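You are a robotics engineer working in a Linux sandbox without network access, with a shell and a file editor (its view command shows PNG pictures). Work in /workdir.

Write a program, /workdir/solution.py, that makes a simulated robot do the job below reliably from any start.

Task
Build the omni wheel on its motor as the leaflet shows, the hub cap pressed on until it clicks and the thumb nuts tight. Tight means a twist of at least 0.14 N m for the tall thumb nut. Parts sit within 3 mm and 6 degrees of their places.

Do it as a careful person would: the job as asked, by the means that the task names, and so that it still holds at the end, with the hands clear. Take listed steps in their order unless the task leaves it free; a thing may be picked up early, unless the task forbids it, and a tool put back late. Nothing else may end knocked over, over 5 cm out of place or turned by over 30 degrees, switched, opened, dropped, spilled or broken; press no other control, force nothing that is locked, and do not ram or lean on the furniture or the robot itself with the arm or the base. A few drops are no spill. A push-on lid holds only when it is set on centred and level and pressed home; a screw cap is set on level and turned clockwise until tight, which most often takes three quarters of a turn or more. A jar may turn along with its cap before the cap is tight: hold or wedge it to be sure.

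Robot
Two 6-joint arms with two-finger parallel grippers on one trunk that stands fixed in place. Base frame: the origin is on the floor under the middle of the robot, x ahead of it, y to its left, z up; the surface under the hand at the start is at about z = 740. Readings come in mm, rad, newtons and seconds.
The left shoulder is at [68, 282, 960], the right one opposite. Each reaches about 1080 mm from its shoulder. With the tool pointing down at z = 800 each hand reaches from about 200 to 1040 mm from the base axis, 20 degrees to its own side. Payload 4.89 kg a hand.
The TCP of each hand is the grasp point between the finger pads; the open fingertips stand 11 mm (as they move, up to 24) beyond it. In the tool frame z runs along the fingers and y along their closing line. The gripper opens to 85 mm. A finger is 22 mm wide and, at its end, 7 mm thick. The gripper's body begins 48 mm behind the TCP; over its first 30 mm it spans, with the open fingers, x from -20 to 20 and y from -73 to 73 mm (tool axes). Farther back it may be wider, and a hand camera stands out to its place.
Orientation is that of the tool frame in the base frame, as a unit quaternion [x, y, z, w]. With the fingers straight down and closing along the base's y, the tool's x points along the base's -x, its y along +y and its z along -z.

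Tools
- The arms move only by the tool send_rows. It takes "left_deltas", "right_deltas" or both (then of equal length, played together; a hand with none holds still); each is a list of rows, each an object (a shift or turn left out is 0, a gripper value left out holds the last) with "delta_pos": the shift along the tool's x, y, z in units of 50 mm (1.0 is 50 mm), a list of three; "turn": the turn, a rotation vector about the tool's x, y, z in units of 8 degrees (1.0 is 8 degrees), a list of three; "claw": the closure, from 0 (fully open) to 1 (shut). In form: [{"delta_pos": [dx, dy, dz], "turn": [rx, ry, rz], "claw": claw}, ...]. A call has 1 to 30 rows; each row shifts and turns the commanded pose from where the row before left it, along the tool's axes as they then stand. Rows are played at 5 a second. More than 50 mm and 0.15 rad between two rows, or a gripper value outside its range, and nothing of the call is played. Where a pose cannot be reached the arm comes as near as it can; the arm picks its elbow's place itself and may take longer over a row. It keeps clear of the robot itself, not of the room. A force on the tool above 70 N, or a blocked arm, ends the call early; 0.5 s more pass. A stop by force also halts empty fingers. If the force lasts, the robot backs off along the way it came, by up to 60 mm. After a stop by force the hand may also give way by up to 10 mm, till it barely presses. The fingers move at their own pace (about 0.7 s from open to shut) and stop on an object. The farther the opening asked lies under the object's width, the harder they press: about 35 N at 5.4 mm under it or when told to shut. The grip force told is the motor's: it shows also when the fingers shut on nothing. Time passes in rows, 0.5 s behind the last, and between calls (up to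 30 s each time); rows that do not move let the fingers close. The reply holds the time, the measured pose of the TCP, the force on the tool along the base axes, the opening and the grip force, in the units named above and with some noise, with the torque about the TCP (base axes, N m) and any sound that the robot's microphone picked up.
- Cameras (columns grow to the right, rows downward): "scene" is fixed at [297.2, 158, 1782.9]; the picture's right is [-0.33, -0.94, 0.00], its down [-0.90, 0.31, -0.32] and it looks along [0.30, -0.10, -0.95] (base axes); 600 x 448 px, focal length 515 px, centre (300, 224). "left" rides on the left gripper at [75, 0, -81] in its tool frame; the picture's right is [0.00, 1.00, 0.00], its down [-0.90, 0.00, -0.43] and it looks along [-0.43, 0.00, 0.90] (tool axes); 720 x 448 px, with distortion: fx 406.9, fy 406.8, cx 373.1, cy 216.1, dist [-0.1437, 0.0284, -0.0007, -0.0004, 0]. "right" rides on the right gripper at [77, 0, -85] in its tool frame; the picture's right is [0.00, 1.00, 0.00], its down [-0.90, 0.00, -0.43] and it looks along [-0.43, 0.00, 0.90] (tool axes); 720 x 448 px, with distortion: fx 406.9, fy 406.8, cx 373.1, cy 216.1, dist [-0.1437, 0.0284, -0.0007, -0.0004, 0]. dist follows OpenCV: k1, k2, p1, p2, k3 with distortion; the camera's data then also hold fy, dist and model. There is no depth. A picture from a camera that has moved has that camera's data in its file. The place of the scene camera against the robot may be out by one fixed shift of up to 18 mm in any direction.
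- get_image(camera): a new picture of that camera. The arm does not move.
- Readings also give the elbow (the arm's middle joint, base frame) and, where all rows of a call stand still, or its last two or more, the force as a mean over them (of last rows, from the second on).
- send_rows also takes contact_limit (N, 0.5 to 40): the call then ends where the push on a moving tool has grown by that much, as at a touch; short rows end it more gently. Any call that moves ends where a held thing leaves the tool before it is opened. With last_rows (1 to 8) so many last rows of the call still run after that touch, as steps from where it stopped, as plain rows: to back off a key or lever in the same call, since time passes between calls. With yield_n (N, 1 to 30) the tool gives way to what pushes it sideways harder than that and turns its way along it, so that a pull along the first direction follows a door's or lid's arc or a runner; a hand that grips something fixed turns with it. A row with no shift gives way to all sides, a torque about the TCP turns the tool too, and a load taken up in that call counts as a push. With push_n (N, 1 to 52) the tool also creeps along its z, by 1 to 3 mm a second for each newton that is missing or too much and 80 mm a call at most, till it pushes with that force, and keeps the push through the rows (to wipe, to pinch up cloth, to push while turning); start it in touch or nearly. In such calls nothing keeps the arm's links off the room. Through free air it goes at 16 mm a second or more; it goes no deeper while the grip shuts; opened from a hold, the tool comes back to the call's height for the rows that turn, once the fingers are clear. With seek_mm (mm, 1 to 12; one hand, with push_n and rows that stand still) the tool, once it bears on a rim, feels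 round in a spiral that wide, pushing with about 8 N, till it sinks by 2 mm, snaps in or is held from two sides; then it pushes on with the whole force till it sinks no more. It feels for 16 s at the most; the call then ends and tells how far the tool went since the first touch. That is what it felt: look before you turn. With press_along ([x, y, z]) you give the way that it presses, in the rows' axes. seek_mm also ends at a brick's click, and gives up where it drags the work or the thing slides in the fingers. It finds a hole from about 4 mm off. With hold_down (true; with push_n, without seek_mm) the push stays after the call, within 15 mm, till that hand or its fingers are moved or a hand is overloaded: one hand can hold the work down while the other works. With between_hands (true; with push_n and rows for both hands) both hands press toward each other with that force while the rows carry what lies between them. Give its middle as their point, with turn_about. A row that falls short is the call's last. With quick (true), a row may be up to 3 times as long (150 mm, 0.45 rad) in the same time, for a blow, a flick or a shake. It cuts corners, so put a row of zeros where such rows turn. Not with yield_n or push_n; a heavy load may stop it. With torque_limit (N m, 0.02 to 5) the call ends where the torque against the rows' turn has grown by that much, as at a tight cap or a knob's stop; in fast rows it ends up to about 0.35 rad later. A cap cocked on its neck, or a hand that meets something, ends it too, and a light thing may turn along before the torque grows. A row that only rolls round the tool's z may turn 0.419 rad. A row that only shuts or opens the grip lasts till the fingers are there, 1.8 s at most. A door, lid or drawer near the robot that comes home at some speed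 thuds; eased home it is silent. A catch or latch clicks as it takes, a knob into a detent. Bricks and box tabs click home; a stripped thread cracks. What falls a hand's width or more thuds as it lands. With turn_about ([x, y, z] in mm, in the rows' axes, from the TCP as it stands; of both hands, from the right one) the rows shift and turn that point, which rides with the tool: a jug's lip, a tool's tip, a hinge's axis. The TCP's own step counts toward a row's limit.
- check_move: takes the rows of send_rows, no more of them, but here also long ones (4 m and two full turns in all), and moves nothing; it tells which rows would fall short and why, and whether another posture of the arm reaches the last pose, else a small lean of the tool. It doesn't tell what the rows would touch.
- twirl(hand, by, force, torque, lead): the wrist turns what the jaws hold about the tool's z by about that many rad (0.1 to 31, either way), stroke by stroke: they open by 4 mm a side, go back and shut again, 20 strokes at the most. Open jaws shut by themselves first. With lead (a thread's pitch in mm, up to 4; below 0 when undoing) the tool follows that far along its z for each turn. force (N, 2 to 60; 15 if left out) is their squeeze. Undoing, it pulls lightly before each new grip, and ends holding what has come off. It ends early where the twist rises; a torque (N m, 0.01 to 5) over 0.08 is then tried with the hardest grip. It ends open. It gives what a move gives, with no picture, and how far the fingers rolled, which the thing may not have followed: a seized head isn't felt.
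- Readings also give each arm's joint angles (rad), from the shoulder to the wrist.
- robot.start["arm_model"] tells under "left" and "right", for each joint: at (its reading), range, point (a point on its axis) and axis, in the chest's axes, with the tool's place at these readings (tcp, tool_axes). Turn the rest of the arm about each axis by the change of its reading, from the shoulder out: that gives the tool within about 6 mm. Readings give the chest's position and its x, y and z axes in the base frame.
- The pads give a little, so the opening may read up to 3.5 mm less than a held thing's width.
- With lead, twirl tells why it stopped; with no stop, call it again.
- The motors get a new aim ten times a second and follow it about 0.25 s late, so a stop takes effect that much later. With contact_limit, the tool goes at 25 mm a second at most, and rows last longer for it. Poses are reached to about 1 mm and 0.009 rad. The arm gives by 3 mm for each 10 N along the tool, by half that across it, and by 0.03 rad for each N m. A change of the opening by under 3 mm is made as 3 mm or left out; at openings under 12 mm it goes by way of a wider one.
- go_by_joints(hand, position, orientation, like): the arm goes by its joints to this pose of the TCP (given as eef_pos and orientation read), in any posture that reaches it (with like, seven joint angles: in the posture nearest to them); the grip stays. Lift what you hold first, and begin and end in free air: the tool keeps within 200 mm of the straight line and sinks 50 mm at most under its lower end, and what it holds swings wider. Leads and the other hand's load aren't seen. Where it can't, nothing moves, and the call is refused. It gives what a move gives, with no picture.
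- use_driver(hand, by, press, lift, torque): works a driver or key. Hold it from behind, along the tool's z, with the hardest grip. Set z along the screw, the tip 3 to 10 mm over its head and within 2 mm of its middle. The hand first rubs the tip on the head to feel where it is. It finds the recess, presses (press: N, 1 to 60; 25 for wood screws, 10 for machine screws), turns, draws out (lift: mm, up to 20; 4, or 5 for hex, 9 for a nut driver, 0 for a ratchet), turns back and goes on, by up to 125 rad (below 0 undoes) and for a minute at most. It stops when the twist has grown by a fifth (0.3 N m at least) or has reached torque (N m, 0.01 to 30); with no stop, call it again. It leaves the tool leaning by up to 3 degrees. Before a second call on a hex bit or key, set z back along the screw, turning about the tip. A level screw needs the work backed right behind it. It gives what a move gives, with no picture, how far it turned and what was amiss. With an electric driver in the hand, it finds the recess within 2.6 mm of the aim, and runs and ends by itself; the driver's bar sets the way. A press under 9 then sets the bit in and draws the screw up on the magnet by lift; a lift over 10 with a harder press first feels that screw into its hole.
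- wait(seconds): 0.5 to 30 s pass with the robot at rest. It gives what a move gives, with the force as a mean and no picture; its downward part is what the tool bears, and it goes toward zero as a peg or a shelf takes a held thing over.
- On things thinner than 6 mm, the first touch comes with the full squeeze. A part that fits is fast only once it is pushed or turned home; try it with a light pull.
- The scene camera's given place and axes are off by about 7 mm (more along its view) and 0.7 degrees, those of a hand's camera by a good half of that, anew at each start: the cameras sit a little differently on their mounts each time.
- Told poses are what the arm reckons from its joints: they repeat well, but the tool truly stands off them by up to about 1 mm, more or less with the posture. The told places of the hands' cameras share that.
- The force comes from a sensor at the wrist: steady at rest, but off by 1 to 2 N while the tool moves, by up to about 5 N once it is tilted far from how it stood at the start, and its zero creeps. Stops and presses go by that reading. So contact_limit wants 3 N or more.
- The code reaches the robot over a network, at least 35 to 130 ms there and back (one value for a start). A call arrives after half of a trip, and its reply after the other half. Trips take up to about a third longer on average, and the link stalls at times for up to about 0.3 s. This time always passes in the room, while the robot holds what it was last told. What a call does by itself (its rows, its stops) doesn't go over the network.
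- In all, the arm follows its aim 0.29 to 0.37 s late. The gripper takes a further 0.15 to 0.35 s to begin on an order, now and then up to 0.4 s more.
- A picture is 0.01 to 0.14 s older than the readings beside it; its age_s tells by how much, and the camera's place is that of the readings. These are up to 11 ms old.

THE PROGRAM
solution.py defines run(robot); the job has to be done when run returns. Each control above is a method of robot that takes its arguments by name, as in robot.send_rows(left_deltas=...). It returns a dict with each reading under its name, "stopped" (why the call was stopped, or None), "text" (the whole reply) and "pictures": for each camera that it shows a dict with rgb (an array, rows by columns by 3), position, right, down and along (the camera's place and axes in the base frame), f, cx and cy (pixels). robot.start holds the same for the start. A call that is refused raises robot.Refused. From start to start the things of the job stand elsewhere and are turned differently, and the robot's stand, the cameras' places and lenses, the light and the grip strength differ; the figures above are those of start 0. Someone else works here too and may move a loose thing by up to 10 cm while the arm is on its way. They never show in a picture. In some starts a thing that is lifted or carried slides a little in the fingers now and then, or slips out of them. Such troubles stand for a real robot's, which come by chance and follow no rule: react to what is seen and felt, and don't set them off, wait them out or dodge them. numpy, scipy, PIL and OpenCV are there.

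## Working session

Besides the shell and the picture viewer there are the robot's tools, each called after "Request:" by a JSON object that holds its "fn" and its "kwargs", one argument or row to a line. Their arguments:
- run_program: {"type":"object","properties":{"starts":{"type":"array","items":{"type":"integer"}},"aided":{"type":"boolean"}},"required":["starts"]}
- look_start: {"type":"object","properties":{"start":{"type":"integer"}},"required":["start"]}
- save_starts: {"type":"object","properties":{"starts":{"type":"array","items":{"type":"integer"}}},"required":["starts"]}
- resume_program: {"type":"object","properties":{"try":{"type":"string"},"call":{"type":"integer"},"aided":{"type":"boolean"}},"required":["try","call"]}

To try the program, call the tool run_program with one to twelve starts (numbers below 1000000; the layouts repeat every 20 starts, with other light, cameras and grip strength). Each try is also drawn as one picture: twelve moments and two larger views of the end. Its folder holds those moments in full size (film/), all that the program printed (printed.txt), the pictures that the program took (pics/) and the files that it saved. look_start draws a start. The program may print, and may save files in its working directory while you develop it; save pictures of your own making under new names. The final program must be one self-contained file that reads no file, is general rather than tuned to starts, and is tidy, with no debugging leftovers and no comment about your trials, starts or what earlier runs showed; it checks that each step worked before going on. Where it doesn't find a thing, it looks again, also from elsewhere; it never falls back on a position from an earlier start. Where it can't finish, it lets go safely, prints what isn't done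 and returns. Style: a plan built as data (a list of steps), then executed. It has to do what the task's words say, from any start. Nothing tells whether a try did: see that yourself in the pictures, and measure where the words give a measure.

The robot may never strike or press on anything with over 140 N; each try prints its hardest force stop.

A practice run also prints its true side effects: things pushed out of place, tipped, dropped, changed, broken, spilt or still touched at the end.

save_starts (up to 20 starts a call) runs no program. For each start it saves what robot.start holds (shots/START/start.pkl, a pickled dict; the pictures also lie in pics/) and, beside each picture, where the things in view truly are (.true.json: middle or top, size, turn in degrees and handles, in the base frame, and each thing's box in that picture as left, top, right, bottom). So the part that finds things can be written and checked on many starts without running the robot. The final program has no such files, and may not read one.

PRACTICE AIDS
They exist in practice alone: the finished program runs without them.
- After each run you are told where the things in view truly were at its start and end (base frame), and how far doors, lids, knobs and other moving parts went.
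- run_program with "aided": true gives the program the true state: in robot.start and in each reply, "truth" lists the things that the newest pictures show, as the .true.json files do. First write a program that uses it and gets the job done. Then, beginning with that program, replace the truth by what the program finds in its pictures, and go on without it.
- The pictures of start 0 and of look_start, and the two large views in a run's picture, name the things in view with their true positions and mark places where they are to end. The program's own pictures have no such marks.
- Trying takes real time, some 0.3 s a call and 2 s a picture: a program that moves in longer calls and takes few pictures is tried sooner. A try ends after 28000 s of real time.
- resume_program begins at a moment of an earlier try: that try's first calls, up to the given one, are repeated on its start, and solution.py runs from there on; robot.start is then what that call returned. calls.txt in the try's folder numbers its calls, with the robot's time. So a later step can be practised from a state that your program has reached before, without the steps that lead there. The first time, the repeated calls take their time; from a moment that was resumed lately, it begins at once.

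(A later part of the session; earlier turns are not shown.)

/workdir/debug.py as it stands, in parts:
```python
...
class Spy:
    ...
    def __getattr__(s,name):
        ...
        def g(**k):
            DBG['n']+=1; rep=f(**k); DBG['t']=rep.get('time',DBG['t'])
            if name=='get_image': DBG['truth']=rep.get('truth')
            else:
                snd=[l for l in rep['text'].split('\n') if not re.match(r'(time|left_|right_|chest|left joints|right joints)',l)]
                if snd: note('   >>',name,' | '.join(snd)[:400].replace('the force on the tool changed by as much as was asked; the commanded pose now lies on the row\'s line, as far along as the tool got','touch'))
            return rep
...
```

```bash
cd /workdir && grep -n "TROUBLE\|shoved\|70 N\|force" runs/023_start1*/log.txt | grep -v touch | cut -c1-330; echo; grep -n -B14 -A30 "70 N" runs/023_start109/log.txt | cut -c1-260
```

```text
runs/023_start108/log.txt:248:[c429 p82 t825] !! TROUBLE set thumb nut 1 on the thumb nut slipped
runs/023_start108/log.txt:312:[c531 p102 t1335] !! TROUBLE set thumb nut 3 on the fingers did not get hold of the thumb nut
runs/023_start109/log.txt:58:[c120 p24 t241] !! TROUBLE lay lower roller 4 the roller slipped
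runs/023_start109/log.txt:118:[c219 p41 t427]    >> send_rows stops so far: 1, the hardest at 70 N | stopped in row 1 (left hand): the force on the tool passed its limit at 70 N (the readings are from after the stop); the commanded pose is now the measured one
runs/023_start109/log.txt:120:[c220 p41 t429]    >> send_rows stops so far: 1, the hardest at 70 N
runs/023_start109/log.txt:121:[c221 p41 t433]    >> send_rows stops so far: 1, the hardest at 70 N
runs/023_start109/log.txt:124:[c223 p42 t434]    >> send_rows stops so far: 1, the hardest at 70 N
runs/023_start109/log.txt:128:[c225 p42 t440]    >> send_rows stops so far: 1, the hardest at 70 N
runs/023_start109/log.txt:129:[c226 p42 t441]    >> send_rows stops so far: 1, the hardest at 70 N
runs/023_start109/log.txt:130:[c227 p42 t443]    >> send_rows stops so far: 1, the hardest at 70 N
runs/023_start109/log.txt:131:[c228 p42 t444]    >> send_rows stops so far: 1, the hardest at 70 N
runs/023_start109/log.txt:135:[c230 p43 t447]    >> send_rows stops so far: 1, the hardest at 70 N
runs/023_start109/log.txt:138:[c232 p44 t449]    >> send_rows stops so far: 1, the hardest at 70 N
runs/023_start109/log.txt:139:[c233 p44 t453]    >> send_rows stops so far: 1, the hardest at 70 N
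runs/023_start109/log.txt:140:[c234 p44 t455]    >> send_rows stops so far: 1, the hardest at 70 N
runs/023_start109/log.txt:141:[c235 p44 t456]    >> send_rows stops so far: 1, the hardest at 70 N
runs/023_start109/log.txt:143:[c236 p44 t458]    >> send_rows stops so far: 1, the hardest at 70 N
runs/023_start109/log.txt:145:[c237 p44 t460]    >> send_rows stops so far: 1, the hardest at 70 N
runs/023_start109/log.txt:146:[c238 p44 t465]    >> send_rows stops so far: 1, the hardest at 70 N
runs/023_start109/log.txt:149:[c240 p45 t467]    >> send_rows stops so far: 1, the hardest at 70 N
runs/023_start109/log.txt:150:[c241 p45 t468]    >> send_rows stops so far: 1, the hardest at 70 N
runs/023_start109/log.txt:151:[c242 p45 t469]    >> send_rows stops so far: 1, the hardest at 70 N
runs/023_start109/log.txt:152:[c243 p45 t470]    >> send_rows stops so far: 1, the hardest at 70 N
runs/023_start109/log.txt:153:[c244 p45 t471]    >> send_rows stops so far: 1, the hardest at 70 N
runs/023_start109/log.txt:154:[c245 p45 t472]    >> send_rows stops so far: 1, the hardest at 70 N
runs/023_start109/log.txt:155:[c246 p45 t473]    >> send_rows stops so far: 1, the hardest at 70 N
runs/023_start109/log.txt:156:[c247 p45 t474]    >> send_rows stops so far: 1, the hardest at 70 N
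runs/023_start109/log.txt:158:[c248 p45 t478]    >> send_rows stops so far: 1, the hardest at 70 N
runs/023_start109/log.txt:160:[c249 p45 t480]    >> send_rows stops so far: 1, the hardest at 70 N
runs/023_start109/log.txt:161:[c250 p45 t481]    >> send_rows stops so far: 1, the hardest at 70 N
runs/023_start109/log.txt:162:[c251 p45 t483]    >> send_rows stops so far: 1, the hardest at 70 N
runs/023_start109/log.txt:163:[c252 p45 t484]    >> send_rows stops so far: 1, the hardest at 70 N
runs/023_start109/log.txt:167:[c254 p46 t489]    >> send_rows stops so far: 1, the hardest at 70 N
runs/023_start109/log.txt:170:[c256 p47 t490]    >> send_rows stops so far: 1, the hardest at 70 N
runs/023_start109/log.txt:171:[c257 p47 t494]    >> send_rows stops so far: 1, the hardest at 70 N
runs/023_start109/log.txt:172:[c258 p47 t496]    >> send_rows stops so far: 1, the hardest at 70 N
runs/023_start109/log.txt:173:[c259 p47 t497]    >> send_rows stops so far: 1, the hardest at 70 N
runs/023_start109/log.txt:175:[c260 p47 t499]    >> send_rows stops so far: 1, the hardest at 70 N
runs/023_start109/log.txt:177:[c261 p47 t501]    >> send_rows stops so far: 1, the hardest at 70 N
runs/023_start109/log.txt:178:[c262 p47 t504]    >> send_rows stops so far: 1, the hardest at 70 N
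runs/023_start109/log.txt:181:[c264 p48 t505]    >> send_rows stops so far: 1, the hardest at 70 N
runs/023_start109/log.txt:185:[c266 p48 t510]    >> send_rows stops so far: 1, the hardest at 70 N
runs/023_start109/log.txt:186:[c267 p48 t512]    >> send_rows stops so far: 1, the hardest at 70 N
runs/023_start109/log.txt:187:[c268 p48 t514]    >> send_rows stops so far: 1, the hardest at 70 N
runs/023_start109/log.txt:188:[c269 p48 t515]    >> send_rows stops so far: 1, the hardest at 70 N
runs/023_start109/log.txt:192:[c271 p49 t518]    >> send_rows stops so far: 1, the hardest at 70 N
runs/023_start109/log.txt:195:[c273 p50 t520]    >> send_rows stops so far: 1, the hardest at 70 N
runs/023_start109/log.txt:196:[c274 p50 t523]    >> send_rows stops so far: 1, the hardest at 70 N
runs/023_start109/log.txt:197:[c275 p50 t525]    >> send_rows stops so far: 1, the hardest at 70 N
runs/023_start109/log.txt:198:[c276 p50 t527]    >> send_rows stops so far: 1, the hardest at 70 N
runs/023_start109/log.txt:200:[c277 p50 t528]    >> send_rows stops so far: 1, the hardest at 70 N
runs/023_start109/log.txt:202:[c278 p50 t530]    >> send_rows stops so far: 1, the hardest at 70 N
runs/023_start109/log.txt:203:[c279 p50 t534]    >> send_rows stops so far: 1, the hardest at 70 N
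runs/023_start109/log.txt:206:[c281 p51 t535]    >> send_rows stops so far: 1, the hardest at 70 N
runs/023_start109/log.txt:207:[c282 p51 t536]    >> send_rows stops so far: 1, the hardest at 70 N
runs/023_start109/log.txt:208:[c283 p51 t537]    >> send_rows stops so far: 1, the hardest at 70 N
runs/023_start109/log.txt:209:[c284 p51 t538]    >> send_rows stops so far: 1, the hardest at 70 N
runs/023_start109/log.txt:211:[c285 p51 t543]    >> send_rows stops so far: 1, the hardest at 70 N
runs/023_start109/log.txt:213:[c286 p51 t544]    >> send_rows stops so far: 1, the hardest at 70 N
runs/023_start109/log.txt:214:[c287 p51 t545]    >> send_rows stops so far: 1, the hardest at 70 N
runs/023_start109/log.txt:215:[c288 p51 t547]    >> send_rows stops so far: 1, the hardest at 70 N
runs/023_start109/log.txt:216:[c289 p51 t549]    >> send_rows stops so far: 1, the hardest at 70 N
runs/023_start109/log.txt:220:[c291 p52 t552]    >> send_rows stops so far: 1, the hardest at 70 N
runs/023_start109/log.txt:223:[c293 p53 t554]    >> send_rows stops so far: 1, the hardest at 70 N
runs/023_start109/log.txt:224:[c294 p53 t558]    >> send_rows stops so far: 1, the hardest at 70 N
runs/023_start109/log.txt:225:[c295 p53 t560]    >> send_rows stops so far: 1, the hardest at 70 N
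runs/023_start109/log.txt:226:[c296 p53 t561]    >> send_rows stops so far: 1, the hardest at 70 N
runs/023_start109/log.txt:227:[c297 p53 t562]    >> send_rows stops so far: 1, the hardest at 70 N
runs/023_start109/log.txt:228:[c298 p53 t563]    >> send_rows stops so far: 1, the hardest at 70 N
runs/023_start109/log.txt:230:[c299 p53 t565]    >> send_rows stops so far: 1, the hardest at 70 N
runs/023_start109/log.txt:232:[c300 p53 t567]    >> send_rows stops so far: 1, the hardest at 70 N
runs/023_start109/log.txt:233:[c301 p53 t572]    >> send_rows stops so far: 1, the hardest at 70 N
runs/023_start109/log.txt:236:[c303 p54 t574]    >> send_rows stops so far: 1, the hardest at 70 N
runs/023_start109/log.txt:237:[c304 p54 t575]    >> send_rows stops so far: 1, the hardest at 70 N
runs/023_start109/log.txt:239:[c305 p54 t579]    >> send_rows stops so far: 1, the hardest at 70 N
runs/023_start109/log.txt:241:[c306 p54 t580]    >> send_rows stops so far: 1, the hardest at 70 N
runs/023_start109/log.txt:242:[c307 p54 t582]    >> send_rows stops so far: 1, the hardest at 70 N
runs/023_start109/log.txt:243:[c308 p54 t584]    >> send_rows stops so far: 1, the hardest at 70 N
runs/023_start109/log.txt:244:[c309 p54 t585]    >> send_rows stops so far: 1, the hardest at 70 N
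runs/023_start109/log.txt:248:[c311 p55 t589]    >> send_rows stops so far: 1, the hardest at 70 N
runs/023_start109/log.txt:251:[c313 p56 t591]    >> send_rows stops so far: 1, the hardest at 70 N
runs/023_start109/log.txt:252:[c314 p56 t594]    >> send_rows stops so far: 1, the hardest at 70 N
runs/023_start109/log.txt:253:[c315 p56 t596]    >> send_rows stops so far: 1, the hardest at 70 N
runs/023_start109/log.txt:254:[c316 p56 t598]    >> send_rows stops so far: 1, the hardest at 70 N
runs/023_start109/log.txt:256:[c317 p56 t600]    >> send_rows stops so far: 1, the hardest at 70 N
runs/023_start109/log.txt:258:[c318 p56 t602]    >> send_rows stops so far: 1, the hardest at 70 N
runs/023_start109/log.txt:259:[c319 p56 t605]    >> send_rows stops so far: 1, the hardest at 70 N
runs/023_start109/log.txt:262:[c321 p57 t607]    >> send_rows stops so far: 1, the hardest at 70 N
runs/023_start109/log.txt:263:[c322 p57 t608]    >> send_rows stops so far: 1, the hardest at 70 N
runs/023_start109/log.txt:264:[c323 p57 t609]    >> send_rows stops so far: 1, the hardest at 70 N
runs/023_start109/log.txt:265:[c324 p57 t610]    >> send_rows stops so far: 1, the hardest at 70 N
runs/023_start109/log.txt:266:[c325 p57 t611]    >> send_rows stops so far: 1, the hardest at 70 N
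runs/023_start109/log.txt:267:[c326 p57 t612]    >> send_rows stops so far: 1, the hardest at 70 N
runs/023_start109/log.txt:268:[c327 p57 t613]    >> send_rows stops so far: 1, the hardest at 70 N
runs/023_start109/log.txt:269:[c328 p57 t614]    >> send_rows stops so far: 1, the hardest at 70 N
runs/023_start109/log.txt:271:[c329 p57 t618]    >> send_rows stops so far: 1, the hardest at 70 N
runs/023_start109/log.txt:273:[c330 p57 t620]    >> send_rows stops so far: 1, the hardest at 70 N
runs/023_start109/log.txt:274:[c331 p57 t621]    >> send_rows stops so far: 1, the hardest at 70 N
runs/023_start109/log.txt:275:[c332 p57 t623]    >> send_rows stops so far: 1, the hardest at 70 N
runs/023_start109/log.txt:276:[c333 p57 t625]    >> send_rows stops so far: 1, the hardest at 70 N
runs/023_start109/log.txt:280:[c335 p58 t628]    >> send_rows stops so far: 1, the hardest at 70 N
runs/023_start109/log.txt:288:[c337 p59 t633]    >> send_rows stops so far: 1, the hardest at 70 N
runs/023_start109/log.txt:289:[c338 p59 t637]    >> send_rows stops so far: 1, the hardest at 70 N
runs/023_start109/log.txt:292:[c340 p60 t639]    >> send_rows stops so far: 1, the hardest at 70 N
runs/023_start109/log.txt:293:[c341 p60 t641]    >> send_rows stops so far: 1, the hardest at 70 N
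runs/023_start109/log.txt:294:[c342 p60 t643]    >> send_rows stops so far: 1, the hardest at 70 N
runs/023_start109/log.txt:295:[c343 p60 t644]    >> send_rows stops so far: 1, the hardest at 70 N
runs/023_start109/log.txt:297:[c344 p60 t646]    >> send_rows stops so far: 1, the hardest at 70 N
runs/023_start109/log.txt:299:[c345 p60 t648]    >> send_rows stops so far: 1, the hardest at 70 N
runs/023_start109/log.txt:300:[c346 p60 t651]    >> send_rows stops so far: 1, the hardest at 70 N
runs/023_start109/log.txt:302:[c348 p61 t653]    >> send_rows stops so far: 1, the hardest at 70 N
runs/023_start109/log.txt:303:[c349 p61 t654]    >> send_rows stops so far: 1, the hardest at 70 N
runs/023_start109/log.txt:305:[c350 p61 t658]    >> send_rows stops so far: 1, the hardest at 70 N
runs/023_start109/log.txt:307:[c351 p61 t659]    >> send_rows stops so far: 1, the hardest at 70 N
runs/023_start109/log.txt:308:[c352 p61 t661]    >> send_rows stops so far: 1, the hardest at 70 N
runs/023_start109/log.txt:309:[c353 p61 t664]    >> send_rows stops so far: 1, the hardest at 70 N
runs/023_start109/log.txt:310:[c354 p61 t666]    >> send_rows stops so far: 1, the hardest at 70 N
runs/023_start109/log.txt:313:[c356 p62 t669]    >> send_rows stops so far: 1, the hardest at 70 N
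runs/023_start109/log.txt:316:[c358 p63 t671]    >> send_rows stops so far: 1, the hardest at 70 N
runs/023_start109/log.txt:317:[c359 p63 t673]    >> send_rows stops so far: 1, the hardest at 70 N
runs/023_start109/log.txt:318:[c360 p63 t675]    >> send_rows stops so far: 1, the hardest at 70 N
runs/023_start109/log.txt:319:[c361 p63 t676]    >> send_rows stops so far: 1, the hardest at 70 N
runs/023_start109/log.txt:321:[c362 p63 t678]    >> send_rows stops so far: 1, the hardest at 70 N
runs/023_start109/log.txt:323:[c363 p63 t679]    >> send_rows stops so far: 1, the hardest at 70 N
runs/023_start109/log.txt:324:[c364 p63 t683]    >> send_rows stops so far: 1, the hardest at 70 N
runs/023_start109/log.txt:327:[c366 p64 t684]    >> send_rows stops so far: 1, the hardest at 70 N
runs/023_start109/log.txt:328:[c367 p64 t686]    >> send_rows stops so far: 1, the hardest at 70 N
runs/023_start109/log.txt:329:[c368 p64 t687]    >> send_rows stops so far: 1, the hardest at 70 N
runs/023_start109/log.txt:331:[c369 p64 t689]    >> send_rows stops so far: 1, the hardest at 70 N
runs/023_start109/log.txt:333:[c370 p64 t691]    >> send_rows stops so far: 1, the hardest at 70 N
runs/023_start109/log.txt:334:[c371 p64 t692]    >> send_rows stops so far: 1, the hardest at 70 N
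runs/023_start109/log.txt:335:[c372 p64 t695]    >> send_rows stops so far: 1, the hardest at 70 N
runs/023_start109/log.txt:336:[c373 p64 t696]    >> send_rows stops so far: 1, the hardest at 70 N
runs/023_start109/log.txt:340:[c375 p65 t701]    >> send_rows stops so far: 1, the hardest at 70 N
runs/023_start109/log.txt:341:[c376 p65 t706]    >> send_rows stops so far: 1, the hardest at 70 N
runs/023_start109/log.txt:342:[c377 p65 t707]    >> send_rows stops so far: 1, the hardest at 70 N
runs/023_start109/log.txt:343:[c378 p65 t709]    >> send_rows stops so far: 1, the hardest at 70 N
runs/023_start109/log.txt:344:[c379 p65 t710]    >> send_rows stops so far: 1, the hardest at 70 N
runs/023_start109/log.txt:347:[c381 p65 t715]    >> send_rows stops so far: 1, the hardest at 70 N
runs/023_start109/log.txt:348:[c382 p65 t717]    >> send_rows stops so far: 1, the hardest at 70 N
runs/023_start109/log.txt:349:[c383 p65 t719]    >> send_rows stops so far: 1, the hardest at 70 N
runs/023_start109/log.txt:353:[c385 p66 t724]    >> send_rows stops so far: 1, the hardest at 70 N
runs/023_start109/log.txt:354:[c386 p66 t727]    >> send_rows stops so far: 1, the hardest at 70 N
runs/023_start109/log.txt:356:[c388 p67 t731]    >> send_rows stops so far: 1, the hardest at 70 N
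runs/023_start109/log.txt:358:[c390 p68 t734]    >> send_rows stops so far: 1, the hardest at 70 N
runs/023_start109/log.txt:361:[c392 p69 t736]    >> send_rows stops so far: 1, the hardest at 70 N
runs/023_start109/log.txt:362:[c393 p69 t743]    >> send_rows stops so far: 1, the hardest at 70 N
runs/023_start109/log.txt:363:[c394 p69 t744]    >> send_rows stops so far: 1, the hardest at 70 N
runs/023_start109/log.txt:364:[c395 p69 t746]    >> send_rows stops so far: 1, the hardest at 70 N
runs/023_start109/log.txt:366:[c396 p69 t748]    >> send_rows stops so far: 1, the hardest at 70 N
< truncated lines 152-708 >
...]    >> send_rows stops so far: 1, the hardest at 70 N
479-[c488 p90 t983] settled [ 0.16 -0.19 -0.31]
480:[c489 p90 t985]    >> send_rows stops so far: 1, the hardest at 70 N
481-[c489 p90 t985] down [ 0.2  -0.27 -0.96] [-1.   2.1  0. ] 0.06
482:[c490 p90 t986]    >> send_rows stops so far: 1, the hardest at 70 N
483:[c491 p90 t987]    >> send_rows stops so far: 1, the hardest at 70 N
484:[c492 p90 t992]    >> send_rows stops so far: 1, the hardest at 70 N
485:[c493 p90 t994]    >> send_rows stops so far: 1, the hardest at 70 N
486-[c494 p91 t994] wheel [ 0.12  0.11 -0.01 -0.01  0.    0.12] 0.85
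487-[c494 p91 t994] seated thumb nut True [0.06 0.05 0.57] 0.15 0.8
488-[c494 p91 t994] == next: tighten thumb nut 1
489:[c495 p91 t996]    >> send_rows stops so far: 1, the hardest at 70 N
490:[c496 p91 t999]    >> send_rows stops so far: 1, the hardest at 70 N
491:[c497 p91 t1001]    >> send_rows stops so far: 1, the hardest at 70 N
492:[c498 p91 t1003]    >> send_rows stops so far: 1, the hardest at 70 N
493-[c498 p91 t1003] at grasp [-0.13  0.57 -0.37] [0.9 0.3 0.2] back [ 0.  0. 32.]
494:[c499 p91 t1066]    >> twirl stops so far: 1, the hardest at 70 N | fingers rolled: 18.85 | strokes: 7
495-[c499 p91 t1066] twirl None [ 0.53  0.43 -2.23] -151.53 30.5 -2.65
496:[c500 p91 t1067]    >> send_rows stops so far: 1, the hardest at 70 N
497:[c501 p91 t1128]    >> twirl stops so far: 1, the hardest at 70 N | fingers rolled: 15.708 | strokes: 6
498-[c501 p91 t1128] twirl None [ 0.53  0.33 -1.43] -151.3 31.2 -2.64
499:[c502 p91 t1130]    >> send_rows stops so far: 1, the hardest at 70 N
500:[c503 p91 t1162]    >> twirl stops so far: 1, the hardest at 70 N | fingers rolled: 3.159 | strokes: 4 | stopped: the twist at the wrist rose to the torque asked for
501-[c503 p91 t1162] twirl the twist at the wrist rose to the torque asked for [ 0.83  0.13 -0.43] 7.55 30.5 0.13
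502:[c504 p91 t1164]    >> send_rows stops so far: 1, the hardest at 70 N
503:[c505 p91 t1166]    >> send_rows stops so far: 1, the hardest at 70 N
504:[c506 p91 t1168]    >> send_rows stops so far: 1, the hardest at 70 N
505-[c507 p92 t1168] wheel [ 0.29 -0.14  0.01 -0.01  0.    0.11] 0.88
506-[c507 p92 t1168] seated thumb nut True [ 0.01 -0.   -4.95] 0.28 0.82
507-[c507 p92 t1168] gap under 0.12 ['snap']
508-[c507 p92 t1168] == next: set thumb nut 2 on
509:[c508 p92 t1173]    >> send_rows stops so far: 1, the hardest at 70 N
510:[c509 p92 t1176]    >> send_rows stops so far: 1, the hardest at 70 N
511:[c510 p92 t1178]    >> send_rows stops so far: 1, the hardest at 70 N
512-[c511 p93 t1178] examine thumb nut [ 478.43 -239.94  750.  ] False [(([ 478.6, -239.7,  749. ]), 0.85)]
513:[c512 p93 t1183]    >> send_rows stops so far: 1, the hardest at 70 N
514-[c513 p94 t1183] two views [ 478.46 -239.83  749.69    0.53   87.87  168.96] 168.43 [0.84 0.81] [0.82 0.53]
515-[c513 p94 t1183] route 31.9 grasp [ 462.33 -236.52  767.8  -180.     27.87  168.43] place [582.07  87.82 880.6  179.98 -60.   -75.11] lean 27.87 60.0
516:[c514 p94 t1185]    >> send_rows stops so far: 1, the hardest at 70 N
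517:[c515 p94 t1188]    >> send_rows stops so far: 1, the hardest at 70 N
518:[c516 p94 t1190]    >> send_rows stops so far: 1, the hardest at 70 N
519:[c517 p94 t1192]    >> send_rows stops so far: 1, the hardest at 70 N
520-[c517 p94 t1192] at grasp [-0.24  0.2   0.4 ] [ 0.5 -0.1 -0.1] back [ 0.  0. 32.]
521:[c518 p94 t1193]    >> send_rows stops so far: 1, the hardest at 70 N
522-[c518 p94 t1193] gripped 20.9 41.8 [0.8 0.  0. ]
523:[c519 p94 t1195]    >> send_rows stops so far: 1, the hardest at 70 N
524:[c520 p94 t1202]    >> send_rows stops so far: 1, the hardest at 70 N
525:[c521 p94 t1203]    >> send_rows stops so far: 1, the hardest at 70 N
526-[c522 p95 t1203] in hand 0.83 [-1.08  0.49  0.16 -0.12  0.53 -0.2 ] width 20.9
527-[c522 p95 t1203] wheel [ 0.33  0.7  -0.01  0.    0.    0.05] 0.99
528:[c523 p95 t1204]    >> send_rows stops so far: 1, the hardest at 70 N
529:[c524 p95 t1206]    >> send_rows stops so far: 1, the hardest at 70 N
530-[c524 p95 t1206] settled [-0.24  0.29 -0.28]
531:[c525 p95 t1207]    >> send_rows stops so far: 1, the hardest at 70 N | stopped in row 6 (right hand): touch
532-[c525 p95 t1207] down [ 0.03 -0.22  0.84] [-0.7  1.   0.3] -0.05
533:[c526 p95 t1209]    >> send_rows stops so far: 1, the hardest at 70 N
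534:[c527 p95 t1210]    >> send_rows stops so far: 1, the hardest at 70 N
535:[c528 p95 t1215]    >> send_rows stops so far: 1, the hardest at 70 N
536:[c529 p95 t1217]    >> send_rows stops so far: 1, the hardest at 70 N
537-[c530 p96 t1217] wheel [-0.19  0.16 -0.13 -0.01  0.02  0.1 ] 0.92
538-[c530 p96 t1217] seated thumb nut True [-0.07  0.02  0.21] 0.07 0.88
539-[c530 p96 t1217] == next: tighten thumb nut 2
540:[c531 p96 t1220]    >> send_rows stops so far: 1, the hardest at 70 N
541:[c532 p96 t1224]    >> send_rows stops so far: 1, the hardest at 70 N
542:[c533 p96 t1229]    >> send_rows stops so far: 1, the hardest at 70 N
543:[c534 p96 t1231]    >> send_rows stops so far: 1, the hardest at 70 N
544:[c535 p96 t1232]    >> send_rows stops so far: 1, the hardest at 70 N
545:[c536 p96 t1233]    >> send_rows stops so far: 1, the hardest at 70 N
546-[c536 p96 t1233] at grasp [ 0.09  0.34 -0.17] [0.5 1.2 0.4] back [ 0.  0. 32.]
547:[c537 p96 t1297]    >> twirl stops so far: 1, the hardest at 70 N | fingers rolled: 18.85 | strokes: 7
548-[c537 p96 t1297] twirl None [ 0.61  0.46 -2.73] -152.48 31.2 -2.66
549:[c538 p96 t1298]    >> send_rows stops so far: 1, the hardest at 70 N
550:[c539 p96 t1299]    >> send_rows stops so far: 1, the hardest at 70 N
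551:[c540 p96 t1361]    >> twirl stops so far: 1, the hardest at 70 N | fingers rolled: 15.708 | strokes: 6
552-[c540 p96 t1361] twirl None [ 0.91  0.76 -2.03] -152.55 31.2 -2.67
553:[c541 p96 t1362]    >> send_rows stops so far: 1, the hardest at 70 N
554:[c542 p96 t1395]    >> twirl stops so far: 1, the hardest at 70 N | fingers rolled: 3.159 | strokes: 4 | stopped: the twist at the wrist rose to the torque asked for
555-[c542 p96 t1395] twirl the twist at the wrist rose to the torque asked for [0.01 0.76 0.27] 9.75 31.2 0.17
556:[c543 p96 t1396]    >> send_rows stops so far: 1, the hardest at 70 N
557:[c544 p96 t1399]    >> send_rows stops so far: 1, the hardest at 70 N
558:[c545 p96 t1400]    >> send_rows stops so far: 1, the hardest at 70 N
559-[c546 p97 t1400] wheel [ 0.28  0.61  0.01 -0.02  0.01  0.22] 0.94
560-[c546 p97 t1400] seated thumb nut True [ 0.08  0.29 -5.08] 0.21 0.81
561-[c546 p97 t1400] gap under -0.01 ['snap']
562-[c546 p97 t1400] == next: set thumb nut 3 on
563:[c547 p97 t1405]    >> send_rows stops so far: 1, the hardest at 70 N
564:[c548 p97 t1408]    >> send_rows stops so far: 1, the hardest at 70 N
565-[c549 p98 t1408] sweep [ 430. -300.  740.] []
566:[c550 p98 t1413]    >> send_rows stops so far: 1, the hardest at 70 N
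567-[c551 p99 t1413] sweep [ 720. -300.  740.] [(([ 805., -266.]), 0.71), (([ 879., -171.]), 0.55)]
568:[c552 p99 t1418]    >> send_rows stops so far: 1, the hardest at 70 N
569-[c553 p100 t1418] examine thumb nut [ 804.81 -266.15  750.  ] False [(([ 809.4, -265. ,  750. ]), 0.8), (([ 889.4, -175.9,  750. ]), 0.58)]
570:[c554 p100 t1422]    >> send_rows stops so far: 1, the hardest at 70 N
571-[c555 p101 t1422] two views [ 809.68 -264.69  749.23   -0.68   86.74   95.8 ] 96.49 [0.82 0.83] [0.83 0.45]
572:[c556 p101 t1426]    >> send_rows stops so far: 1, the hardest at 70 N
573-[c557 p102 t1426] relay to [422. -99. 740.] [34. 34. 33. 32. 32. 31. 30. 30. 32. 31. 34. 34.  0. inf]
574-[c557 p102 t1426] route 2.14 grasp [ 809.8  -265.73  767.72  176.74    0.   -173.51] place [422.81 -99.   768.5  177.5    0.   -90.  ] lean 3.26 2.5
575:[c558 p102 t1432]    >> send_rows stops so far: 1, the hardest at 70 N
576:[c559 p102 t1437]    >> send_rows stops so far: 1, the hardest at 70 N
577:[c560 p102 t1439]    >> send_rows stops so far: 1, the hardest at 70 N
578:[c561 p102 t1440]    >> send_rows stops so far: 1, the hardest at 70 N
579-[c561 p102 t1440] at grasp [ 0.52 -0.51  0.52] [ 0.4 -0.1  0.4] back [ 0.  0. 32.]
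580:[c562 p102 t1442]    >> send_rows stops so far: 1, the hardest at 70 N
581-[c562 p102 t1442] gripped 31.9 42.0 [0.5 0.  0.4]
582:[c563 p102 t1444]    >> send_rows stops so far: 1, the hardest at 70 N
583:[c564 p102 t1448]    >> send_rows stops so far: 1, the hardest at 70 N
584:[c565 p102 t1452]    >> send_rows stops so far: 1, the hardest at 70 N | stopped in row 15 (right hand): touch
585:[c566 p102 t1453]    >> send_rows stops so far: 1, the hardest at 70 N
586:[c567 p102 t1454]    >> send_rows stops so far: 1, the hardest at 70 N
587:[c568 p102 t1458]    >> send_rows stops so far: 1, the hardest at 70 N
588:[c569 p102 t1463]    >> send_rows stops so far: 1, the hardest at 70 N
589-[c570 p103 t1463] examine thumb nut [422.03 -98.56 750.64] True [(([ 420.9, -101.1,  750. ]), 0.8)]
590:[c571 p103 t1468]    >> send_rows stops so far: 1, the hardest at 70 N
591-[c572 p104 t1468] two views [ 421.09 -101.15  749.72    0.05   87.34 -179.63] -179.68 [0.82 0.74] [0.78 0.55]
592-[c572 p104 t1468] route 28.77 grasp [ 401.36 -101.26  766.65 -180.     42.34 -179.68] place [ 586.59   -6.59  884.25 -179.99  -45.     90.15] lean 42.34 45.0
593:[c573 p104 t1470]    >> send_rows stops so far: 1, the hardest at 70 N
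594:[c574 p104 t1474]    >> send_rows stops so far: 1, the hardest at 70 N
595:[c575 p104 t1476]    >> send_rows stops so far: 1, the hardest at 70 N
596:[c576 p104 t1477]    >> send_rows stops so far: 1, the hardest at 70 N
597-[c576 p104 t1477] at grasp [-0.14  0.04  0.15] [ 2.6 -0.2  0.8] back [ 0.  0. 32.]
598:[c577 p104 t1478]    >> send_rows stops so far: 1, the hardest at 70 N
599-[c577 p104 t1478] gripped 20.9 42.3 [2.6 0.1 0.8]
600:[c578 p104 t1480]    >> send_rows stops so far: 1, the hardest at 70 N
601:[c579 p104 t1487]    >> send_rows stops so far: 1, the hardest at 70 N
602-[c580 p105 t1487] in hand 0.61 [-0.81 -1.01 -0.29  0.08 -0.17  0.08] width 20.9
603-[c580 p105 t1487] wheel [-0.14  0.56 -0.01 -0.01 -0.01  0.09] 0.97
604:[c581 p105 t1488]    >> send_rows stops so far: 1, the hardest at 70 N
605-[c581 p105 t1488] settled [-0.11  0.42  0.07]
606:[c582 p105 t1490]    >> send_rows stops so far: 1, the hardest at 70 N | stopped in row 5 (left hand): touch
607-[c582 p105 t1490] down [-0.38 -0.12  1.27] [-0.4 -0.2  2.3] -0.23
608:[c583 p105 t1492]    >> send_rows stops so far: 1, the hardest at 70 N
609:[c584 p105 t1493]    >> send_rows stops so far: 1, the hardest at 70 N
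610:[c585 p105 t1498]    >> send_rows stops so far: 1, the hardest at 70 N
611:[c586 p105 t1499]    >> send_rows stops so far: 1, the hardest at 70 N
612-[c587 p106 t1499] wheel [ 0.31  0.25 -0.03 -0.02  0.01  0.25] 0.9
613-[c587 p106 t1499] seated thumb nut True [0.16 0.21 1.32] 0.3 0.8
614-[c587 p106 t1499] == next: tighten thumb nut 3
615:[c588 p106 t1502]    >> send_rows stops so far: 1, the hardest at 70 N
616:[c589 p106 t1505]    >> send_rows stops so far: 1, the hardest at 70 N
617:[c590 p106 t1507]    >> send_rows stops so far: 1, the hardest at 70 N
618:[c591 p106 t1508]    >> send_rows stops so far: 1, the hardest at 70 N
619-[c591 p106 t1508] at grasp [-0.05  0.12  0.43] [ 0.7  0.4 -0.3] back [ 0.  0. 32.]
620:[c592 p106 t1574]    >> twirl stops so far: 1, the hardest at 70 N | fingers rolled: 18.85 | strokes: 7
621-[c592 p106 t1574] twirl None [ 0.35  0.28 -1.43] -151.53 31.2 -2.65
622:[c593 p106 t1575]    >> send_rows stops so far: 1, the hardest at 70 N
623:[c594 p106 t1636]    >> twirl stops so far: 1, the hardest at 70 N | fingers rolled: 15.708 | strokes: 6
624-[c594 p106 t1636] twirl None [ 0.35  0.48 -2.83] -151.41 31.2 -2.64
625:[c595 p106 t1638]    >> send_rows stops so far: 1, the hardest at 70 N
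626:[c596 p106 t1671]    >> twirl stops so far: 1, the hardest at 70 N | fingers rolled: 3.159 | strokes: 4 | stopped: the twist at the wrist rose to the torque asked for
627-[c596 p106 t1671] twirl the twist at the wrist rose to the torque asked for [1.05 0.28 0.17] 11.41 31.2 0.2
628:[c597 p106 t1672]    >> send_rows stops so far: 1, the hardest at 70 N
629:[c598 p106 t1675]    >> send_rows stops so far: 1, the hardest at 70 N
630:[c599 p106 t1677]    >> send_rows stops so far: 1, the hardest at 70 N
631-[c600 p107 t1677] wheel [ 0.04  0.25 -0.05 -0.01  0.02  0.25] 0.92
632-[c600 p107 t1677] seated thumb nut True [ 0.04  0.13 -4.93] 0.17 0.8
633-[c600 p107 t1677] gap under 0.15 ['snap']
634-[c600 p107 t1677] == next: check that thumb nut 1 is still tight
635:[c601 p107 t1679]    >> send_rows stops so far: 1, the hardest at 70 N
636:[c602 p107 t1682]    >> send_rows stops so far: 1, the hardest at 70 N
637:[c603 p107 t1684]    >> send_rows stops so far: 1, the hardest at 70 N
638:[c604 p107 t1686]    >> send_rows stops so far: 1, the hardest at 70 N
639-[c604 p107 t1686] at grasp [ 0.47 -0.23  0.03] [1.6 1.3 0. ] back [ 0.  0. 32.]
640:[c605 p107 t1698]    >> twirl stops so far: 1, the hardest at 70 N | fingers rolled: 0.0 | strokes: 2 | stopped: the twist at the wrist rose to the torque asked for
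641-[c605 p107 t1698] twirl the twist at the wrist rose to the torque asked for [-0.57  0.43  0.07] 27.08 31.2 0.47
642:[c606 p107 t1699]    >> send_rows stops so far: 1, the hardest at 70 N
643:[c607 p107 t1702]    >> send_rows stops so far: 1, the hardest at 70 N
644:[c608 p107 t1704]    >> send_rows stops so far: 1, the hardest at 70 N
645-[c609 p108 t1704] wheel [ 0.32 -0.07 -0.   -0.01  0.    0.27] 0.89
646-[c609 p108 t1704] seated thumb nut True [ 0.09  0.13 -5.1 ] 0.29 0.82
647-[c609 p108 t1704] gap under -0.03 ['snap']
648-[c609 p108 t1704] == next: check that thumb nut 2 is still tight
649:[c610 p108 t1706]    >> send_rows stops so far: 1, the hardest at 70 N
650:[c611 p108 t1710]    >> send_rows stops so far: 1, the hardest at 70 N
651:[c612 p108 t1712]    >> send_rows stops so far: 1, the hardest at 70 N
652:[c613 p108 t1713]    >> send_rows stops so far: 1, the hardest at 70 N
653-[c613 p108 t1713] at grasp [-1.01 -0.46  0.53] [0.7 1.5 0.4] back [ 0.  0. 32.]
654:[c614 p108 t1725]    >> twirl stops so far: 1, the hardest at 70 N | fingers rolled: 0.0 | strokes: 2 | stopped: the twist at the wrist rose to the torque asked for
655-[c614 p108 t1725] twirl the twist at the wrist rose to the torque asked for [ 1.01  0.46 -0.43] 26.39 31.7 0.46
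656:[c615 p108 t1726]    >> send_rows stops so far: 1, the hardest at 70 N
657:[c616 p108 t1729]    >> send_rows stops so far: 1, the hardest at 70 N
658:[c617 p108 t1731]    >> send_rows stops so far: 1, the hardest at 70 N
659-[c618 p109 t1731] wheel [ 0.43  0.4  -0.02 -0.01  0.01  0.29] 0.94
660-[c618 p109 t1731] seated thumb nut True [ 0.03  0.15 -4.96] 0.2 0.8
661-[c618 p109 t1731] gap under 0.11 ['snap']
662-[c618 p109 t1731] == next: take the hands away
663:[c619 p109 t1736]    >> send_rows stops so far: 1, the hardest at 70 N
664-[c619 p109 t1736] ALL DONE
```

```bash
cd /workdir && ls runs/023_start109/film runs/023_start109/pics | head -30; for r in runs/023_start1*; do echo $r $(grep -c "rose to the torque" $r/log.txt) $(grep "gap under" $r/log.txt | awk '{print $6}' | tr '\n' ' ') "|" $(grep "\] press" $r/log.txt | cut -d']' -f2- | tr '\n' ' '); done
```

```text
runs/023_start109/film:
00_0s.png
01_48s.png
02_104s.png
03_173s.png
04_273s.png
05_433s.png
06_669s.png
07_795s.png
08_894s.png
09_1128s.png
10_1426s.png
11_1736s.png

runs/023_start109/pics:
000_left.json
000_left.png
000_right.json
000_right.png
000_scene.json
000_scene.png
004_scene.json
004_scene.png
007_left.json
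007_left.png
011_right.json
011_right.png
014_right.json
014_right.png
017_right.json
runs/023_start107 10 0.06 -0.34 -0.22 -0.37 -0.03 | press 25 [ 0.36 -0.18 -5.65] ['snap']
runs/023_start108 10 0.06 -0.4 -0.64 -0.57 -0.26 | press 25 [-0.55 -0.24 -5.11] ['snap']
runs/023_start109 10 0.12 -0.01 0.15 -0.03 0.11 | press 25 [ 0.13 -0.38 -5.48] ['snap']
runs/023_start110 10 0.48 0.41 0.3 0.65 0.83 | press 25 [ 0.54 0.01 -5.3 ] ['snap']
runs/023_start111 10 0.01 -0.19 -0.4 -0.11 -0.02 | press 25 [-0.14 0.06 -4.8 ] ['snap']
runs/023_start112 10 -0.02 0.24 -0.02 -0.14 -0.1 | press 25 [ 0.65 0.36 -5.07] ['snap']
runs/023_start113 10 -0.18 0.09 -0.11 -0.36 0.24 | press 25 [ 0.55 0.22 -5.15] ['snap']
runs/023_start114 10 0.1 0.24 0.36 0.12 0.21 | press 25 [-0.11 0.04 -5.32] ['snap']
runs/023_start115 10 0.26 -0.53 -0.47 -0.47 -0.4 | press 25 [ 0.03 0.37 -5.31] ['snap']
runs/023_start116 10 -0.16 -0.04 -0.15 0.41 -0.07 | press 25 [ 0.41 0.51 -5.43] ['snap']
runs/023_start117 10 0.27 0.24 0.03 0.05 0.15 | press 25 [-0.12 -0.23 -5.72] ['snap']
runs/023_start118 10 0.34 0.38 0.09 0.37 0.43 | press 25 [ 0.46 -0.09 -6. ] ['snap']
```

```bash
cd /workdir && sed -i "s/if not re.match(r'(time|left_|right_|chest|left joints|right joints)',l)/if not re.match(r'(time|left_|right_|chest|left joints|right joints|stops so far)',l)/" debug.py; sed -n '104,136p' runs/023_start109/log.txt | sed 's/stops so far: 1, the hardest at 70 N//' | grep -v '>> send_rows $' | cut -c1-250; sed -n '210,226p' runs/023_start109/calls.txt | cut -c1-250
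```

```text
[c195 p37 t383] seated roller True [-0.23  0.21 -0.62] 2.51 0.74
[c195 p37 t383] seated roller True [-0.55 -0.56  0.  ] 1.0 0.82
[c197 p38 t386] examine white disc [769.  30. 740.] False [(([767.5,  37.7, 740. ]), 0.99)]
[c197 p38 t386] route 0.93 grasp [ 767.53   37.76  791.5  -179.96   -0.04  174.73] place [ 603.96   39.77  854.97 -180.     -0.   -179.84] lean 0.06 0.0
[c201 p38 t393] at grasp [-0.07 -0.14 -0.6 ] [ 0.5 -0.2  1.3] back [ 0.  0. 32.]
[c202 p38 t395] gripped 36.0 41.4 [ 0.8 -0.1  0.6]
[c205 p39 t399] in hand 1.0 [ 0.09 -0.29 -0.13  0.02  0.07  0.  ] width 36.0
[c206 p39 t401] settled [-0.05 -0.09 -0.26]
[c207 p39 t408] down [ 0.55  0.01 -0.14] [0.1 0.6 0.9] -0.05
[c212 p40 t414] seated white disc True [ 0.58  0.01 -0.18] 0.19 0.98
[c212 p40 t414] == next: lay upper roller 1
[c214 p41 t417] examine roller [507. 189. 740.] False [(([499. , 246.3, 757.8]), 0.95), (([572.5, 316.1, 757.8]), 0.9), (([581.8, 260.1, 757.8]), 0.88), (([591.1, 203.8, 757.8]), 0.87), (([508.4, 190.1, 757.8]), 0.95), (([489.7, 302.4, 757.8]), 0.8)]
[c214 p41 t417] route 2.27 grasp [ 508.43  190.12  783.84 -179.91    0.     99.21] place [ 666.6    40.04  852.93 -179.82   -0.07 -179.91] lean 0.09 0.19
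[c218 p41 t426] at grasp [-0.17 -0.08  0.74] [0.7 0.5 0.7] back [ 0.  0. 32.]
[c219 p41 t427]    >> send_rows  | stopped in row 1 (left hand): the force on the tool passed its limit at 70 N (the readings are from after the stop); the commanded pose is now the measured one
[c219 p41 t427] gripped 37.9 37.5 [0.  0.5 1.3]
[c222 p42 t433] in hand 0.99 [ 0.18  0.08  0.52  0.04 -8.93 -0.04] width 37.9
[c222 p42 t433] wheel [ 0.12 -0.23  0.06  0.01 -0.    0.  ] 0.94
[c223 p42 t434] settled [ 0.41 -0.06 -0.33]
[c224 p42 t439]    >> send_rows  | stopped in row 18 (left hand): touch
[c224 p42 t439] down [ 0.09 -0.16  0.23] [0.2 0.9 1.2] 0.16
[c229 p43 t444] wheel [ 0.1  -0.29  0.03  0.    0.   -0.06] 0.92
[c229 p43 t444] seated roller True [ 0.04 -0.43  0.21] 1.59 0.76
[c229 p43 t444] == next: lay upper roller 2
[c231 p44 t447] examine roller [592. 201. 740.] False [(([572.9, 315.2, 757.8]), 0.77), (([582.2, 259.2, 757.8]), 0.82), (([591.5, 203.1, 757.8]), 0.83)]
210 412.8 s send_rows
211 414.3 s send_rows
212 414.4 s get_image
213 417.1 s send_rows
214 417.2 s get_image
215 419.3 s send_rows
216 422.6 s send_rows
217 424.5 s send_rows
218 425.9 s send_rows
219 427.0 s send_rows
220 428.7 s send_rows
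221 432.8 s send_rows
222 432.9 s get_image
223 434.2 s send_rows
224 438.6 s send_rows
225 439.7 s send_rows
226 441.0 s send_rows
```

```bash
cd /workdir && cat > tmp/g1.py <<'E'
import glob,re,numpy as np
R=[]
for f in sorted(glob.glob('runs/023_*/log.txt')+glob.glob('runs/017_*/log.txt')+glob.glob('runs/022_*/log.txt')):
    L=open(f).read().split('\n'); last=None
    for i,l in enumerate(L):
        if '] at grasp' in l: last=[float(x) for x in re.findall(r'-?\d+\.?\d*',l.split('at grasp')[1])[:6]]
        if '] gripped' in l and last:
            v=[float(x) for x in re.findall(r'-?\d+\.?\d*',l.split('gripped')[1])[:5]]
            if 37<v[0]<39:
                nx=[m for m in L[i:i+8] if 'in hand' in m]
                h=[float(x) for x in re.findall(r'-?\d+\.?\d*',nx[0].split('in hand')[1])[:7]] if nx else [np.nan]*7
                dn=[m for m in L[i:i+14] if '] down' in m]
                d=[float(x) for x in re.findall(r'-?\d+\.?\d*',dn[0].split('down')[1])[:6]] if dn else [np.nan]*6
                R.append(last[:3]+[v[1],v[4]-last[5],h[3],d[2]])
R=np.array(R); np.set_printoptions(precision=2,suppress=True,linewidth=200)
print(len(R)); print(np.nanpercentile(R,[0,2,10,50,90,98,100],axis=0))
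o=np.argsort(-R[:,2]); print(R[o[:20]])
for lo,hi in((-2,-.3),(-.3,0),(0,.3),(.3,.6),(.6,2)):
    m=(R[:,2]>=lo)&(R[:,2]<hi); print(lo,hi,m.sum(),np.nanmean(R[m],axis=0))
E
python3 tmp/g1.py
```

```text
242
[[-1.39 -0.83 -0.96 20.2  -0.6  -1.13 -0.43]
 [-0.63 -0.59 -0.75 20.68 -0.5  -0.8  -0.32]
 [-0.49 -0.35 -0.46 22.23 -0.2  -0.33 -0.01]
 [-0.03 -0.02 -0.05 36.35  0.2   0.26  0.47]
 [ 0.45  0.34  0.45 40.99  0.8   0.94  1.59]
 [ 0.7   0.54  0.77 42.02  2.52  2.98  5.31]
 [ 0.81  0.86  0.94 42.3   2.8   4.51  6.83]]
[[-0.1   0.35  0.94 36.3   0.6  -0.14  0.31]
 [ 0.45  0.05  0.85 22.9  -0.5   0.25  0.99]
 [-0.65  0.3   0.85 21.6   0.3   0.34  0.74]
 [-0.   -0.28  0.85 39.7   0.5   0.56  0.93]
 [ 0.04 -0.01  0.85 35.4   1.3  -0.09  0.85]
 [ 0.3  -0.2   0.75 39.3  -0.2   2.93  5.34]
 [ 0.08  0.34  0.75 37.9   0.4   0.4   0.79]
 [ 0.57 -0.83  0.74 25.2   1.1  -0.61  4.75]
 [-0.17 -0.08  0.74 37.5   0.6   0.52  0.23]
 [ 0.08  0.32  0.74 34.8  -0.5   4.43  0.04]
 [ 0.48 -0.    0.65 36.4   0.4   1.07  0.52]
 [-0.15  0.31  0.65 41.7   0.1   0.17  0.37]
 [-0.49  0.23  0.65 21.1  -0.1  -0.03  0.46]
 [-0.31  0.18  0.65 35.7  -0.2   0.33 -0.14]
 [ 0.06 -0.13  0.64 34.8   1.2   0.79  0.6 ]
 [ 0.59  0.32  0.55 21.1   2.7   0.1   0.99]
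 [-0.17 -0.08  0.55 34.8  -0.4   0.76  0.37]
 [-0.23 -0.18  0.55 41.    0.4   0.12  1.13]
 [-0.26  0.3   0.55 41.3   0.3   0.44  0.23]
 [-0.03 -0.08  0.55 36.1   0.8   0.31  0.17]]
-2 -0.3 57 [ 0.02 -0.04 -0.5  33.83  0.39  0.34  0.77]
-0.3 0 69 [-0.03 -0.07 -0.16 33.7   0.31  0.39  0.56]
0 0.3 52 [-0.    0.04  0.13 33.63  0.14  0.26  0.83]
0.3 0.6 49 [-0.11  0.03  0.4  33.93  0.36  0.34  1.21]
0.6 2 15 [ 0.01  0.04  0.75 33.35  0.33  0.73  1.12]
```

```bash
cd /workdir && cat > tmp/ends.py <<'E'
import sys,glob,cv2,numpy as np
tiles=[]
for r in sorted(glob.glob(f'runs/{sys.argv[1]}_*')):
    p=[f for f in sorted(glob.glob(r+'/pics/*.png')) if 'scene' not in f][-1]
    im=cv2.imread(p)[40:400,173:573].copy()
    cv2.putText(im,r.split('_')[-1],(4,18),0,0.6,(0,0,255),2); tiles.append(im)
while len(tiles)%4: tiles.append(np.zeros_like(tiles[0]))
cv2.imwrite('tmp/ends.png',np.vstack([np.hstack(tiles[i:i+4]) for i in range(0,len(tiles),4)]))
E
python3 tmp/ends.py 023; cat main_drop.py
```

```text
import random
DTRIES=4
DROP={'p':{ROLLER:.5,CAP:1,NUT:1,GREEN:1,WHITE:1,BLUE:1},'armed':False,'cell':None}
_follow=Arm.follow
def follow(self,goals,pace,rest=0,**options):
    cell=DROP['cell']
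    if DROP['armed'] and self.load and len(goals)>2 and apart(goals[-1]@self.load.held,cell.motor)<80:
        DROP['armed']=False
        frames=[self.aim]
        for goal in goals: frames+=self.way(frames[-1],goal,pace)[1:]
        near=[i for i,f in enumerate(frames) if i>1 and apart(f@self.load.held,cell.motor)<self.load.kind.size[0]+105]
        i=random.choice(near); rows=[row_between(a,b) for a,b in zip(frames[:i],frames[1:i+1])]
        rows[-2]['claw']=1-(self.width+9)/OPEN; self.aim=frames[i]; self.parked=False
        note('!! DROP',self.load.kind.name,inverse(cell.motor)@frames[i]@self.load.held)
        return self.send(rows+[{}]*3)
    return _follow(self,goals,pace,rest,**options)
Arm.follow=follow
_attempt=attempt
def attempt(cell,step,tries):
    if step.action is empty_hands or step.action is withdraw: return _attempt(cell,step,tries)
    DROP['cell']=cell
    kind=CAP if step.action is set_cap else step.arguments[0] if step.action is cover else step.arguments[0].kind if step.action is fill else None
    DROP['armed']=kind is not None and random.random()<DROP['p'][kind]
    if step.action is cover and DROP.get('lost'): step=Step(step.title,fill,(step.arguments[0].seat,))
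    ok=_attempt(cell,step,tries)
    if not ok and kind in (ROLLER,CAP,NUT): note('GAVE UP',step.title); DROP['lost']=True; return True
    return ok
def custom(cell,steps):
    random.seed(int(abs(sum(cell.robot.start['left_eef_pos']))*10)+globals().get('SEED',0))
    return [s for s in steps if s.action is not tighten and s.action is not press_cap]
```

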